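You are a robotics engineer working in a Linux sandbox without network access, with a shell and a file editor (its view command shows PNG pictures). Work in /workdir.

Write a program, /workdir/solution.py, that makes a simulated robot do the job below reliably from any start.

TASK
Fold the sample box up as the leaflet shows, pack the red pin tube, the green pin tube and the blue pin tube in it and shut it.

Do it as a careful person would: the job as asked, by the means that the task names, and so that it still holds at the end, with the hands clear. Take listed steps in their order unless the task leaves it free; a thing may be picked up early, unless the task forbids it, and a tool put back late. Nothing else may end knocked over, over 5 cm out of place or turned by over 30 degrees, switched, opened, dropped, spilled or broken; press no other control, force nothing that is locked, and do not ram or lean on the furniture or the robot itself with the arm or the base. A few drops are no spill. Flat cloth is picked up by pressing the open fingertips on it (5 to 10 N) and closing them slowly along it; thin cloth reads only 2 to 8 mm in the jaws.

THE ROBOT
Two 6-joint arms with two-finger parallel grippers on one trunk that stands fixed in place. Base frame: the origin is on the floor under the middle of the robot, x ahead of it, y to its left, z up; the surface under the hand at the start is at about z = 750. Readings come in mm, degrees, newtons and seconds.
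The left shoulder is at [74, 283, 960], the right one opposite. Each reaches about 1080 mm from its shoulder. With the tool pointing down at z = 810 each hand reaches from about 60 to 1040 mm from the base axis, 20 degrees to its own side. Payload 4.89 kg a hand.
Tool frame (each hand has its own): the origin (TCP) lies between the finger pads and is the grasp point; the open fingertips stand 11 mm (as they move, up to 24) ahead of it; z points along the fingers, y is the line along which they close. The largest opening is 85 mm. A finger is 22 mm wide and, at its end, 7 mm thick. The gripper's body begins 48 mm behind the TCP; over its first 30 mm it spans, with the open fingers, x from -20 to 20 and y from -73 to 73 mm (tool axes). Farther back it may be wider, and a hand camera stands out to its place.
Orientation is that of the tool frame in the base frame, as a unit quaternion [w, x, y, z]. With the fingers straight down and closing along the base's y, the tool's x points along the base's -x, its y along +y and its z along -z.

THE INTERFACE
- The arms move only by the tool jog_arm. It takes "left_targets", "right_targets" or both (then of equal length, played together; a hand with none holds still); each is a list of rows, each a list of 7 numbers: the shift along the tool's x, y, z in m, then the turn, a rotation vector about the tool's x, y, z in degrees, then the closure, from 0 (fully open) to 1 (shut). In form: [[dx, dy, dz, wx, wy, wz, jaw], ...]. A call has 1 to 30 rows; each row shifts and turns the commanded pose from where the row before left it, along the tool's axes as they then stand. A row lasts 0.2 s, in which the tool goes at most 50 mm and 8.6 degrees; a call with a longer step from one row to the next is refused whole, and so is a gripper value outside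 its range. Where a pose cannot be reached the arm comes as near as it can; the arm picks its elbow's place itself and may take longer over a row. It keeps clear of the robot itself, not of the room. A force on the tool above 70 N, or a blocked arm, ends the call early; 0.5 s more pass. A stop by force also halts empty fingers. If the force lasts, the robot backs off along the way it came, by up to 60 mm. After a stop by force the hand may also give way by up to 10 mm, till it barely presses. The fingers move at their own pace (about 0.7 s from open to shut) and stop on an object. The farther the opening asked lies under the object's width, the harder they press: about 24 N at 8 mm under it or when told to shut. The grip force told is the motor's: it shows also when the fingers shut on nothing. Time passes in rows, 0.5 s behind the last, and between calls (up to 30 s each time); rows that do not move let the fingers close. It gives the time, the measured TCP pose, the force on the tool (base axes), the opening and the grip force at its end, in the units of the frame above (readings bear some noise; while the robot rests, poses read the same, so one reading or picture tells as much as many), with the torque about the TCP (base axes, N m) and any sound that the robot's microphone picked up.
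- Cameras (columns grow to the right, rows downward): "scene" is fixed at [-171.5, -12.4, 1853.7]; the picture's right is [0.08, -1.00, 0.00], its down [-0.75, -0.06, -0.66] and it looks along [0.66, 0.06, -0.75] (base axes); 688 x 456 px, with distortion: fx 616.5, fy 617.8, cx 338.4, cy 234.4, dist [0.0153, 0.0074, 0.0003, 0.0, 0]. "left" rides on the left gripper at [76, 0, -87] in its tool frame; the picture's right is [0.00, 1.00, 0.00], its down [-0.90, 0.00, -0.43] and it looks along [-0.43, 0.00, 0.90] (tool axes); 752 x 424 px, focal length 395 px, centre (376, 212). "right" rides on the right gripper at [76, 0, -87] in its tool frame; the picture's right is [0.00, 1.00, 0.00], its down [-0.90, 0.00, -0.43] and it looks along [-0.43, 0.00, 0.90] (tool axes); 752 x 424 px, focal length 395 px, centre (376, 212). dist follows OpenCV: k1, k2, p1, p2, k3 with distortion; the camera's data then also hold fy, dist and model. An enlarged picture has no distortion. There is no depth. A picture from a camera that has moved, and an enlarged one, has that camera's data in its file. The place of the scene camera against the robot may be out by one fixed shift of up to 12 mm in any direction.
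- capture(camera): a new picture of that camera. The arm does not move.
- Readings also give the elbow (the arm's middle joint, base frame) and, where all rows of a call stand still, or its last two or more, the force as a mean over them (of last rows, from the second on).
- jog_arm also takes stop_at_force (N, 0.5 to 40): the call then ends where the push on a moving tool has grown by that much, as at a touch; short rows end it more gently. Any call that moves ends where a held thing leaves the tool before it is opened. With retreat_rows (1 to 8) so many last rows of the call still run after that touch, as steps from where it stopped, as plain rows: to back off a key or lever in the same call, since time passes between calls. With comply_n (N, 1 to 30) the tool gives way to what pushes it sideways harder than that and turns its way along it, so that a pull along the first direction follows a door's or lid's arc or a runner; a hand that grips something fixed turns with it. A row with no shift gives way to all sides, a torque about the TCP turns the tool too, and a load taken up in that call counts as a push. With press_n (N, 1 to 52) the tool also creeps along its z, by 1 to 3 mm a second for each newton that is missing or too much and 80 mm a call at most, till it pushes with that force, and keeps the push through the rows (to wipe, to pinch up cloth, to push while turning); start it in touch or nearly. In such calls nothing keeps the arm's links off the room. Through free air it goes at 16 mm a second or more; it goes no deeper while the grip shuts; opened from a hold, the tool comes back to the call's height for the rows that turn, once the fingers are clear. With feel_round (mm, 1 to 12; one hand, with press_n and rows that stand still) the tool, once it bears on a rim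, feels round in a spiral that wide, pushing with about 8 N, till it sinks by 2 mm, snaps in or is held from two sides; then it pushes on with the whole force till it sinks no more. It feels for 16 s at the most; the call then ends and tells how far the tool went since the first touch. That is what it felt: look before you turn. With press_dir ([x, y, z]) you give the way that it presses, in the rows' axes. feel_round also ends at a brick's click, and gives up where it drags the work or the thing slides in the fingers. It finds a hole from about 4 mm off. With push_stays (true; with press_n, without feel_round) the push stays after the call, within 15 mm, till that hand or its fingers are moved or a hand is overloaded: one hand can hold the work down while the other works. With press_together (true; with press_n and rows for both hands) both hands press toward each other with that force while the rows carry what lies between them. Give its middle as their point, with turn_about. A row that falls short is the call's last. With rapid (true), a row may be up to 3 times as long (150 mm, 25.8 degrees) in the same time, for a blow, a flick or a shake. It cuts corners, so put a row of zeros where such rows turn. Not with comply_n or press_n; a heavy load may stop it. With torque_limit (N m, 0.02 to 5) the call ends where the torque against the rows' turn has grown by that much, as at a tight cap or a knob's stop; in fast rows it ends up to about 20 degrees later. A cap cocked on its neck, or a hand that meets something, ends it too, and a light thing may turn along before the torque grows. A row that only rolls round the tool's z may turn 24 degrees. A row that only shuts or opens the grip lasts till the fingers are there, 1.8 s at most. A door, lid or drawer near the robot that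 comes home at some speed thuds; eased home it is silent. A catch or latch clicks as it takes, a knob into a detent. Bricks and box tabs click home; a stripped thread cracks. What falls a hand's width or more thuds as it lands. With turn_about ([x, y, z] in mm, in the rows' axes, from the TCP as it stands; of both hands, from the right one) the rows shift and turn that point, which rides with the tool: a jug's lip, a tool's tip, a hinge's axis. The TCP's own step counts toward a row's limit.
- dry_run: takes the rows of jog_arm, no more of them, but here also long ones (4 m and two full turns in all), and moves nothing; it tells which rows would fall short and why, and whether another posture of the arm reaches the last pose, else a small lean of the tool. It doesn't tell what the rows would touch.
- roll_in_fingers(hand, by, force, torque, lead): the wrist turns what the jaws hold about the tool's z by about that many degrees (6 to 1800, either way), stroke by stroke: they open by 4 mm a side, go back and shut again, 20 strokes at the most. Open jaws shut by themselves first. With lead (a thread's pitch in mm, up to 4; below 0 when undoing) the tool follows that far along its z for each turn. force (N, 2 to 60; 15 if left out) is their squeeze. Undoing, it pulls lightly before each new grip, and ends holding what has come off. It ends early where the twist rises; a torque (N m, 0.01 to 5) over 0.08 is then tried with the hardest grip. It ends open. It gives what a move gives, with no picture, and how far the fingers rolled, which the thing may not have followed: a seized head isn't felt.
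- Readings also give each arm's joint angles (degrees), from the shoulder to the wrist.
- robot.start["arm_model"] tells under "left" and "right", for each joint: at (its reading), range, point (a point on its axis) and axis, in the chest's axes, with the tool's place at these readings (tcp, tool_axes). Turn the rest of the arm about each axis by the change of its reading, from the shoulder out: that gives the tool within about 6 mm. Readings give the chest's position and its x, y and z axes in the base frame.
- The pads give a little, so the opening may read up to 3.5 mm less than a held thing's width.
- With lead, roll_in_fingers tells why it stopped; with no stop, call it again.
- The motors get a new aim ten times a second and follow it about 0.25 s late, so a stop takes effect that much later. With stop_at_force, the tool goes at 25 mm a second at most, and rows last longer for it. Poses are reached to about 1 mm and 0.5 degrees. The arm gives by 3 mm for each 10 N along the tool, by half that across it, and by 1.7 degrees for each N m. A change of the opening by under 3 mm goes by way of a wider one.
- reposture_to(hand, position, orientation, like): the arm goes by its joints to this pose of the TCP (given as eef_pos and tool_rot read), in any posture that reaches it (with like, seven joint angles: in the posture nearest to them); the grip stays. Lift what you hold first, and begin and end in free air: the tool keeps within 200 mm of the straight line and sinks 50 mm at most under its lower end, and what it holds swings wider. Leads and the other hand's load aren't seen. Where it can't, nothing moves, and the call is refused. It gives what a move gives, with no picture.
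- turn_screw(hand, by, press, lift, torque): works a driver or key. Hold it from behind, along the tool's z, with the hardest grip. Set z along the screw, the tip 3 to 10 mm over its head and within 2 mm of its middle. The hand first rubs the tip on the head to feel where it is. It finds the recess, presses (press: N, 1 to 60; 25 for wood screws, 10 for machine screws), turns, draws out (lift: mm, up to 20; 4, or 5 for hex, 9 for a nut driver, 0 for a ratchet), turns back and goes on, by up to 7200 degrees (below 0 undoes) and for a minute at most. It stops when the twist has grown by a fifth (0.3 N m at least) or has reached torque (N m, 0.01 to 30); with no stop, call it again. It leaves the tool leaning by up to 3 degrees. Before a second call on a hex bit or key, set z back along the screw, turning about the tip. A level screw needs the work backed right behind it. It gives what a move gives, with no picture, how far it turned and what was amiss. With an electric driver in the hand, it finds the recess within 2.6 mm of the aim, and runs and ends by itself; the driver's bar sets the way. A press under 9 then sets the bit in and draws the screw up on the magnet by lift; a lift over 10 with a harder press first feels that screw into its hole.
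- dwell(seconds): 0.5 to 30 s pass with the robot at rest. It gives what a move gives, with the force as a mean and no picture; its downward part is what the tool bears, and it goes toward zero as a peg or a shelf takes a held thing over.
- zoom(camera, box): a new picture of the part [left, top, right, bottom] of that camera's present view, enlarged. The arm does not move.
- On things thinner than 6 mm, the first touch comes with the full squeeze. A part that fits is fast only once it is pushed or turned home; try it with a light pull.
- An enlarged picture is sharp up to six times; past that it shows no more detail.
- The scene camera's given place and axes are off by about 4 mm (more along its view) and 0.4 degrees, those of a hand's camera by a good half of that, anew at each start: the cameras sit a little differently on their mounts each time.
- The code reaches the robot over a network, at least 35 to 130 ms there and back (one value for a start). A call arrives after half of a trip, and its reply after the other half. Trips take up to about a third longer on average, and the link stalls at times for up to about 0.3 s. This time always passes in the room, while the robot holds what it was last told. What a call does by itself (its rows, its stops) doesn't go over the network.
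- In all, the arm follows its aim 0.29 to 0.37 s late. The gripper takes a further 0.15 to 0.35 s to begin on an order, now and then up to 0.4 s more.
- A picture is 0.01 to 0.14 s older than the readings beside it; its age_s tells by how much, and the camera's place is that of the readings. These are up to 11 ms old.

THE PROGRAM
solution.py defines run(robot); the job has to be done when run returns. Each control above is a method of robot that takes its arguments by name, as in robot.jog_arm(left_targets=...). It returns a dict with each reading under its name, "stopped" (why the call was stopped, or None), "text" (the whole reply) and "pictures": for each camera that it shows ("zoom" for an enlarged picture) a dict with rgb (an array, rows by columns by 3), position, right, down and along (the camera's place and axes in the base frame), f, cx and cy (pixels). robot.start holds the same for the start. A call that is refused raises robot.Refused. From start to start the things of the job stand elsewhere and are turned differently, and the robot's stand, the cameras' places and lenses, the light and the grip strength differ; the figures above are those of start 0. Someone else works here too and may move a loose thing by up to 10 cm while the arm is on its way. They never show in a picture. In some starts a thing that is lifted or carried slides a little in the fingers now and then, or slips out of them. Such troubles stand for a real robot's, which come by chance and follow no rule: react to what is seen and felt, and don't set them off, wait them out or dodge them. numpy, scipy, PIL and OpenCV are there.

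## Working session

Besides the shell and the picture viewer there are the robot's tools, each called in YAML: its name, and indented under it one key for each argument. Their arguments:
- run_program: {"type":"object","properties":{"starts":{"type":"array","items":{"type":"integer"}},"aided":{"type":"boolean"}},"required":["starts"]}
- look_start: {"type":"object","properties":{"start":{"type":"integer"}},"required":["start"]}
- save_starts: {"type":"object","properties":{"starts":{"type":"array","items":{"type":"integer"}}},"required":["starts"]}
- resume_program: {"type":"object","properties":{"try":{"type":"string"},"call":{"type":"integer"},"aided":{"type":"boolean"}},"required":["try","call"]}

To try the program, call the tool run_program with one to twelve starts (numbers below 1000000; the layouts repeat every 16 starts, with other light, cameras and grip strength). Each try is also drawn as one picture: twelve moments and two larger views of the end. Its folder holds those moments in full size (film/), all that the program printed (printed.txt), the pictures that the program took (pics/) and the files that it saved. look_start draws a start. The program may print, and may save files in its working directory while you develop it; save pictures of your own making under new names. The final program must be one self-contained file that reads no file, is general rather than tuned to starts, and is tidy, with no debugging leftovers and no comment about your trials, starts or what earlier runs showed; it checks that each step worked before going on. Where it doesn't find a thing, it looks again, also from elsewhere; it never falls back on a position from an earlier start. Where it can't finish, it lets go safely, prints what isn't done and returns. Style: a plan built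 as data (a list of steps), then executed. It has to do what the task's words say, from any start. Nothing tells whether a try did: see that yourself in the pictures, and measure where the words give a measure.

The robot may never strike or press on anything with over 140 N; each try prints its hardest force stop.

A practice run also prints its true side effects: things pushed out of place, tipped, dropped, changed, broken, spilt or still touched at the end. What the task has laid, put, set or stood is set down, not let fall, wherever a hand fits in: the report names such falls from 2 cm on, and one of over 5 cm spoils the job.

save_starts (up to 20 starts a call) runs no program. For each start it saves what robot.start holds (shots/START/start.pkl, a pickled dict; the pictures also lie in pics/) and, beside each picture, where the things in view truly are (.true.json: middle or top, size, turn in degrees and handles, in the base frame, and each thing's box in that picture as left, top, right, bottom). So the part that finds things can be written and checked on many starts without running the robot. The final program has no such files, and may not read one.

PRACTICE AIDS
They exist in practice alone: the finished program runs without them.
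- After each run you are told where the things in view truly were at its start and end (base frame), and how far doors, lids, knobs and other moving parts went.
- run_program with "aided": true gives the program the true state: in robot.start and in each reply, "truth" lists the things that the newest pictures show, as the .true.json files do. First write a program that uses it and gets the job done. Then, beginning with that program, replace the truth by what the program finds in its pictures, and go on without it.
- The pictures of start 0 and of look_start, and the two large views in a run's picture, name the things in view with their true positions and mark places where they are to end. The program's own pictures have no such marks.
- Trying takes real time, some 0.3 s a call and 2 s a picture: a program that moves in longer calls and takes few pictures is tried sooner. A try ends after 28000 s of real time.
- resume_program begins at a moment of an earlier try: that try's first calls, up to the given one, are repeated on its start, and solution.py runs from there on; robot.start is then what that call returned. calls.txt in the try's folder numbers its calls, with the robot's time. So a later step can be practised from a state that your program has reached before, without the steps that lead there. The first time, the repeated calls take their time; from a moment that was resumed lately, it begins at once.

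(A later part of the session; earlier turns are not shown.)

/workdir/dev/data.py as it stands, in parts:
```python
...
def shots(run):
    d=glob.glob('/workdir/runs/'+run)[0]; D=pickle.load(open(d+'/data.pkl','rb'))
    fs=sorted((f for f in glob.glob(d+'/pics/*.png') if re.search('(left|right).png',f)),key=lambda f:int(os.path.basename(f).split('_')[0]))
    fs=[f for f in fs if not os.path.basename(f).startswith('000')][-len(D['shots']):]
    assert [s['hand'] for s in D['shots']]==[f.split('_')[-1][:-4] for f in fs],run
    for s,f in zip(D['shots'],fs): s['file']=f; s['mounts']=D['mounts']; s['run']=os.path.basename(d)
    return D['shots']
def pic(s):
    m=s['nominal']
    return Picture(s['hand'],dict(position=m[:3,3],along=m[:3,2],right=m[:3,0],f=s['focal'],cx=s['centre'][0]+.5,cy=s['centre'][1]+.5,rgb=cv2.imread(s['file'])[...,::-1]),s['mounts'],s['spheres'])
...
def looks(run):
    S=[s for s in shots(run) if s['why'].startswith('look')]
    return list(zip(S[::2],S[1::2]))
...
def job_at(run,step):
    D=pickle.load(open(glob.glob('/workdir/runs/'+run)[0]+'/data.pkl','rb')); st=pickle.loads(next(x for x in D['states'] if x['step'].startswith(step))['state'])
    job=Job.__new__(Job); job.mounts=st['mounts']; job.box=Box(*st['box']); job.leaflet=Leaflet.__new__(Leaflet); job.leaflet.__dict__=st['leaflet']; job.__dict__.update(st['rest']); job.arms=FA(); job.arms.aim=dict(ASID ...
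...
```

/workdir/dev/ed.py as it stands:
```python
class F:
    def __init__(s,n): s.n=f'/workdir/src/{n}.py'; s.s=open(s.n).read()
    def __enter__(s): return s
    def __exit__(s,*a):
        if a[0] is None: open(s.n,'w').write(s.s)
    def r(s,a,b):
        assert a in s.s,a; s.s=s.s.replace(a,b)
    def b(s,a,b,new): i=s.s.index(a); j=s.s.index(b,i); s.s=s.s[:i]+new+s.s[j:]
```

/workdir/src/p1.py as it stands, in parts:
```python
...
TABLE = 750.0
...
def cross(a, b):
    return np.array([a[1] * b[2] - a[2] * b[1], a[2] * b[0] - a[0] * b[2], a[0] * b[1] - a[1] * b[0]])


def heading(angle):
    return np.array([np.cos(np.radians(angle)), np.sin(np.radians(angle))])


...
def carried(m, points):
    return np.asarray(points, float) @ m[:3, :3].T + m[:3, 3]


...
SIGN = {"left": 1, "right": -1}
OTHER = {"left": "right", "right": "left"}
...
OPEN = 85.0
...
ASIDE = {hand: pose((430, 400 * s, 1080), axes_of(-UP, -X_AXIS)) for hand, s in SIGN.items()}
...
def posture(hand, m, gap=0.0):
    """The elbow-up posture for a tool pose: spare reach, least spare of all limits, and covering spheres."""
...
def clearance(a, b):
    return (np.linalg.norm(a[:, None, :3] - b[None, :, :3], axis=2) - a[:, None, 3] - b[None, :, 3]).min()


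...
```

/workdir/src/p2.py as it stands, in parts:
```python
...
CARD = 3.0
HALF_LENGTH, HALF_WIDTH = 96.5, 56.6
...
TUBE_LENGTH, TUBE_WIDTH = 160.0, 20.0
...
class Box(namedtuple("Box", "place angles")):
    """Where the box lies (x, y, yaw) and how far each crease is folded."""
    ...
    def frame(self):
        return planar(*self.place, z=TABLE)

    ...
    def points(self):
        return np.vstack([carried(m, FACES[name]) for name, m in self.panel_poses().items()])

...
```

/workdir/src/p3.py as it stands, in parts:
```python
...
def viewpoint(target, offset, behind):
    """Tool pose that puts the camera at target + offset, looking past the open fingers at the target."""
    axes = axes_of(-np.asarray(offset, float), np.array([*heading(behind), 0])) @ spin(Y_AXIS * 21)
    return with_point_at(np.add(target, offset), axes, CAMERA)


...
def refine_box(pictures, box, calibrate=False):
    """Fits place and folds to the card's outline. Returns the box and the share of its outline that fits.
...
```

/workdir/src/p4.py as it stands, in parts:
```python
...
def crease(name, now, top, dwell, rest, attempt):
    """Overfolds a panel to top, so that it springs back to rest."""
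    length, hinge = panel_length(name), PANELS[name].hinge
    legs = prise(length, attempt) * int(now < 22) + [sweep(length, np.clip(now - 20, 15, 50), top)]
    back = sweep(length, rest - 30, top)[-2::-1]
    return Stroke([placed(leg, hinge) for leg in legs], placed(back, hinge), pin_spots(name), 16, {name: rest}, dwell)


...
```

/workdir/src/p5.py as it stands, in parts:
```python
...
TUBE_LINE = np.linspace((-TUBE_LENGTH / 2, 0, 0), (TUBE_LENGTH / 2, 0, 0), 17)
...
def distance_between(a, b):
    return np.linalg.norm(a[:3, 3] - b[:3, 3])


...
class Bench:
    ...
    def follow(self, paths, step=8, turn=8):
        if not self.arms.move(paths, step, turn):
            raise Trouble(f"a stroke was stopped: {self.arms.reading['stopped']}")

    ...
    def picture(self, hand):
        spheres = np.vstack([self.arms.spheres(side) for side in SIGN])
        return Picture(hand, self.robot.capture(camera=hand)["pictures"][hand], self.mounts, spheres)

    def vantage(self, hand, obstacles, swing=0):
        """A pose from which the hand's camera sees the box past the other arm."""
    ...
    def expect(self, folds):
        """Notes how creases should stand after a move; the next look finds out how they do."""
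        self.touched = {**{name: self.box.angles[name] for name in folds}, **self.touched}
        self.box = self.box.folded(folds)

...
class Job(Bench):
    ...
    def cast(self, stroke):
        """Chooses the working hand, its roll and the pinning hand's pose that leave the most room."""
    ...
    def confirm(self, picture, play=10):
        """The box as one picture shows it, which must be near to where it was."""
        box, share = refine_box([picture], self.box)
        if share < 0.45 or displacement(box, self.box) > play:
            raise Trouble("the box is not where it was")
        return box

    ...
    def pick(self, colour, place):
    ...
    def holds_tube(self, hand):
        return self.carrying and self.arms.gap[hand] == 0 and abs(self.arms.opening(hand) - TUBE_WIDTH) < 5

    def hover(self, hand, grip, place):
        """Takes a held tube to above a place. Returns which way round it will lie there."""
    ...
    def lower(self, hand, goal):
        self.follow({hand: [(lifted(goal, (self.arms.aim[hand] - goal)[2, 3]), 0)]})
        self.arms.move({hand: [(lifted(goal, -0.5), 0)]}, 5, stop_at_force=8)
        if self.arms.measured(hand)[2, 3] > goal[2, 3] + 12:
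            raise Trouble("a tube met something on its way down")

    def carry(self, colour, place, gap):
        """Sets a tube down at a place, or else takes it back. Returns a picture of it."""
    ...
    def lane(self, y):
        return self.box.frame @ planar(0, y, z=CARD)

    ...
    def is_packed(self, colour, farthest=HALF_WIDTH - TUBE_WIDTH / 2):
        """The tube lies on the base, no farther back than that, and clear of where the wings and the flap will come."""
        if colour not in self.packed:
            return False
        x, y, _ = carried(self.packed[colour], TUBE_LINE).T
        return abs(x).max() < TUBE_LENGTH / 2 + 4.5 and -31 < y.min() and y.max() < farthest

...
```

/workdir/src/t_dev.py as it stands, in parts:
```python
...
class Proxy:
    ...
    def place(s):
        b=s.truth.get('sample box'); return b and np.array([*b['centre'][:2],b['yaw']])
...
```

View /workdir/dev/v.png

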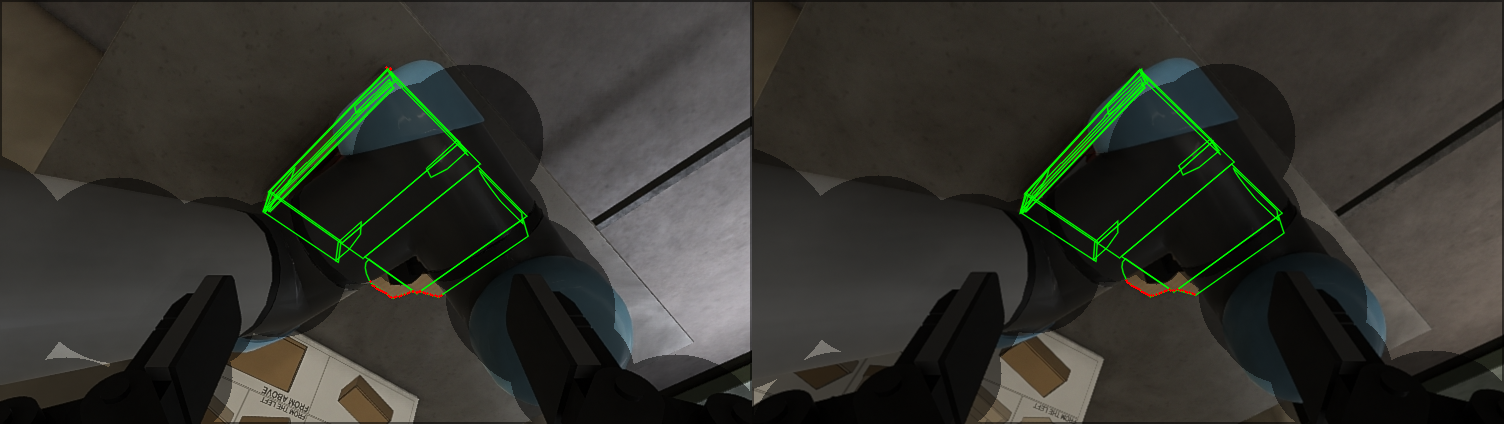

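```bash
cd /workdir/dev; cat > c3.py <<'E'
exec(open('data.py').read())
job=job_at('054_start23','fold up the right wing')
st=crease('right wing',0,180,1,95,0); c=job.cast(st); hand=c.worker; obstacles=posture(OTHER[hand],c.hold).spheres
self=job
target = (self.box.middle + self.box.frame[:3, 3]) / 2
pts=self.box.points()[::20]
for rad,h in ((230,400),(330,330)):
  for turn in range(-140,141,20):
    offset = np.array([*(rad * heading(180 - 56 * SIGN[hand] + turn)), h])
    m = viewpoint(target, offset, 180)
    spare, spheres = self.spare(hand, [(m, OPEN)])
    sight = np.c_[target + np.outer((0.4, 0.6, 0.8), offset), np.zeros(3)]
    eye=target+offset; rays=pts-eye; rays/=np.linalg.norm(rays,axis=1)[:,None]
    d=np.linalg.norm(np.cross(rays[:,None],obstacles[None,:,:3]-eye),axis=2)
    print(rad,turn,round(spare),round(clearance(spheres, obstacles)-15),round(clearance(sight, obstacles)),round((d>obstacles[:,3]+8).all(1).mean(),2))
E
python3 c3.py
```

```text
230 -140 -196 47 58 0.82
230 -120 -172 38 47 0.79
230 -100 -127 46 41 0.75
230 -80 -61 66 30 0.61
230 -60 21 104 3 0.53
230 -40 53 66 -21 0.29
230 -20 52 29 -23 0.3
230 0 53 5 -3 0.22
230 20 60 17 3 0.1
230 40 72 25 -3 0.04
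230 60 72 27 5 0.27
230 80 64 -30 1 0.29
230 100 62 -20 -8 0.0
230 120 -3 19 -20 0.2
230 140 -81 41 0 0.47
330 -140 -292 2 82 0.86
330 -120 -264 8 69 0.71
330 -100 -207 21 63 0.64
330 -80 -120 55 23 0.57
330 -60 -8 101 3 0.37
330 -40 47 102 -8 0.42
330 -20 43 68 10 0.54
330 0 40 49 36 0.69
330 20 46 58 33 0.51
330 40 71 56 18 0.61
330 60 59 13 31 0.63
330 80 49 -64 45 0.0
330 100 49 -57 30 0.0
330 120 -46 9 35 0.78
330 140 -150 29 41 0.8
```

```bash
cd /workdir/dev; cat > /tmp/e.py <<'E'
exec(open('ed.py').read())
with F('p3') as f:
    f.r("int(self.focal * (sphere[3] + 2) / depth)","int(self.focal * 1.22 * sphere[3] / depth)")
with F('p5') as f:
    f.b('    def vantage(','    def expect(','''    def vantage(self, hand, obstacles, swing=0):
        """A pose from which the hand's camera sees the box past the other arm."""
        target, card = (self.box.middle + self.box.frame[:3, 3]) / 2, self.box.points()[::20]
        options = []
        for turn, (out, up) in itertools.product(range(-100, 101, 20), ((230, 400), (330, 330))):
            offset = np.array([*(out * heading(180 - 56 * SIGN[hand] + turn)), up])
            m, eye = viewpoint(target, offset, 180), target + offset
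            spare, spheres = self.spare(hand, [(m, OPEN)])
            rays = (card - eye) / np.linalg.norm(card - eye, axis=1, keepdims=True)
            past = np.linalg.norm(np.cross(rays[:, None], obstacles[:, :3] - eye), axis=2) > obstacles[:, 3] + 8
            room = min(spare, clearance(spheres, obstacles) - 15, 20)
            options.append((5 * room + 150 * past.all(1).mean() - 0.3 * abs(turn - swing) - 0.2 * out, m))
        return max(options, key=lambda option: option[0])[1]

''')
    f.b('# A tube is set down','WORK_DEPTH','''# A tube is lowered at the first y, let go at the second, where the fingers have room to open, and pushed to the third.
LANES = {"red": (-6, -6, -18), "green": (27, 27, 2), "blue": (34, 43, 27)}
''')
    f.r('self.carry(colour, spot, 36)','self.carry(colour, spot, spot, 36)')
    f.b('    def carry(self','        self.arms.grip(hand, gap)\n        self.carrying = False','''    def carry(self, colour, landing, place, gap):
        """Lowers a tube at the landing and slides it to its place, or else takes it back. Returns a picture of it."""
        hand, grip = self.pick(colour, place)
        try:
            roll = self.hover(hand, grip, landing)
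            if place[2, 3] > TABLE:
                self.confirm(self.picture(hand), 7)
            self.lower(hand, landing @ roll @ grip)
        except Trouble:
            if self.holds_tube(hand):
                self.hover(hand, grip, self.tubes[colour])
            raise
        self.tubes[colour] = place @ roll
        self.follow({hand: [(self.tubes[colour] @ grip, 0)] * 2}, 4)
''')
    f.r('self.carry(colour, self.lane(LANES[colour][0]), 28)','self.carry(colour, *map(self.lane, LANES[colour][:2]), 28)')
    f.r('LANES[colour][1]','LANES[colour][2]')
    f.b('    def is_packed(','    # the lid\n','''    def is_packed(self, colour):
        """The tube lies on the base, clear of where the wings will come."""
        if colour not in self.packed:
            return False
        x, y, _ = abs(carried(self.packed[colour], TUBE_LINE)).max(0)
        return x < TUBE_LENGTH / 2 + 4 and y < HALF_WIDTH - CARD

    def is_in_lane(self, colour):
        return self.packed[colour][1, 3] < LANES[colour][2] + 5

''')
    f.r('''partial(job.close_up, colour),
                     partial(job.is_packed, colour, LANES[colour][2] + 7))]''','''partial(job.close_up, colour),
                     partial(job.is_in_lane, colour))]''')
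E
python3 /tmp/e.py; cat > c3.py <<'E'
exec(open('data.py').read())
for run in ['054_start23','054_start18','054_start28']:
    job=job_at(run,'fold up the right wing'); out=[]
    for a,b in looks(run)[2:]:
        job.box=Box(*a['box'])
        l=job.vantage("left", posture("right", ASIDE["right"]).spheres); r=job.vantage("right", posture("left", l, OPEN).spheres)
        out.append((round(distance_between(l,a['aim']['left'])),round(distance_between(r,a['aim']['right']))))
    print(run,[o for o in out if max(o)>3])
    print([round(refine_box([pic(s)],Box(*s['box']))[1],2).item() for s in shots(run) if s['why'].startswith(('pin','carry'))])
E
python3 c3.py; ./f 054_start31 "fold up the left wing" "fold up the right w"; grep -h -A3 "stand the front" ../runs/054*/log.txt | grep look | grep -o "FW.*IW[0-9]*" | tr '\n' ';'
```

```text
054_start23 []
[0.98, 0.97, 0.91, 0.98, 0.78, 0.97, 0.98, 0.97, 0.9, 0.87, 0.75, 0.83, 0.99, 0.97, 0.35, 0.3, 0.32, 0.42]
054_start18 [(1, 5)]
[0.98, 0.98, 0.99, 0.97, 0.98, 0.98, 0.99, 0.98, 0.99, 0.98, 0.65, 0.8, 0.92, 0.98, 0.99, 1.0, 0.99, 0.86]
054_start28 []
[0.97, 0.96, 0.99, 0.98, 0.98, 0.98, 0.98, 0.92, 0.99, 0.97, 0.7, 0.87, 0.87, 0.97, 0.98, 0.99, 0.99, 0.97]

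## 560 fold up the left wing
 cast 46 left [30 155 4] lean -60 15
 look 592 t1126 [588.7 64.3 315.5] FW92 WT73 IW102 LW4 cpu1.2 err [0.7 -0.7 0.5] WT86(-12) IW93(+8)(-6)
 cast 46 left [30 155 4] lean -60 15
 look 618 t1193 [593.7 60.4 315.5] FW92 WT73 IW102 LW94 cpu1.8 err [0.7 -1.6 0.5] WT85(-12) IW93(+8)(-6)
## 618 
FW51 WT-14 IW53;FW48 IW37;FW46 WT-8 IW55;FW42 WT6 IW43;FW46 WT4 IW39;FW42 WT26 IW13;FW45 WT7 IW35;FW45 WT7 IW35;FW48 WT12 IW26;FW34 WT33 IW18;FW40 WT11 IW37;FW42 WT25 IW16;
```

```bash
cd /workdir/dev; ./mk; python3 fake.py 7 2 | cut -c1-250
```

```text
7 T-289 T116 T-454 L50 R50 L50 pr pr drag l [687. 120. -45.] R50 R45 L42 R15 L35 L50 R50 R50 R32 ridge-88/21 pr pr pr drag l [588.  49. -45.] L46 R45 L42 L36 L42 <<shut the lid with its wings and flap inside [51. -3.]>> | t1029 n349 cpu19
2 T-294 T154 T-459 L50 R50 L50 pr drag l [696. 103. -15.] L36 R40 L42 R18 L30 L50 R43 R50 R30 ridge-88/21 pr pr pr drag l [698. -32.   0.] L46 L39 L42 L36 L42 <<shut the lid with its wings and flap inside [28. -3.]>> | t1020 n348 cpu20
```

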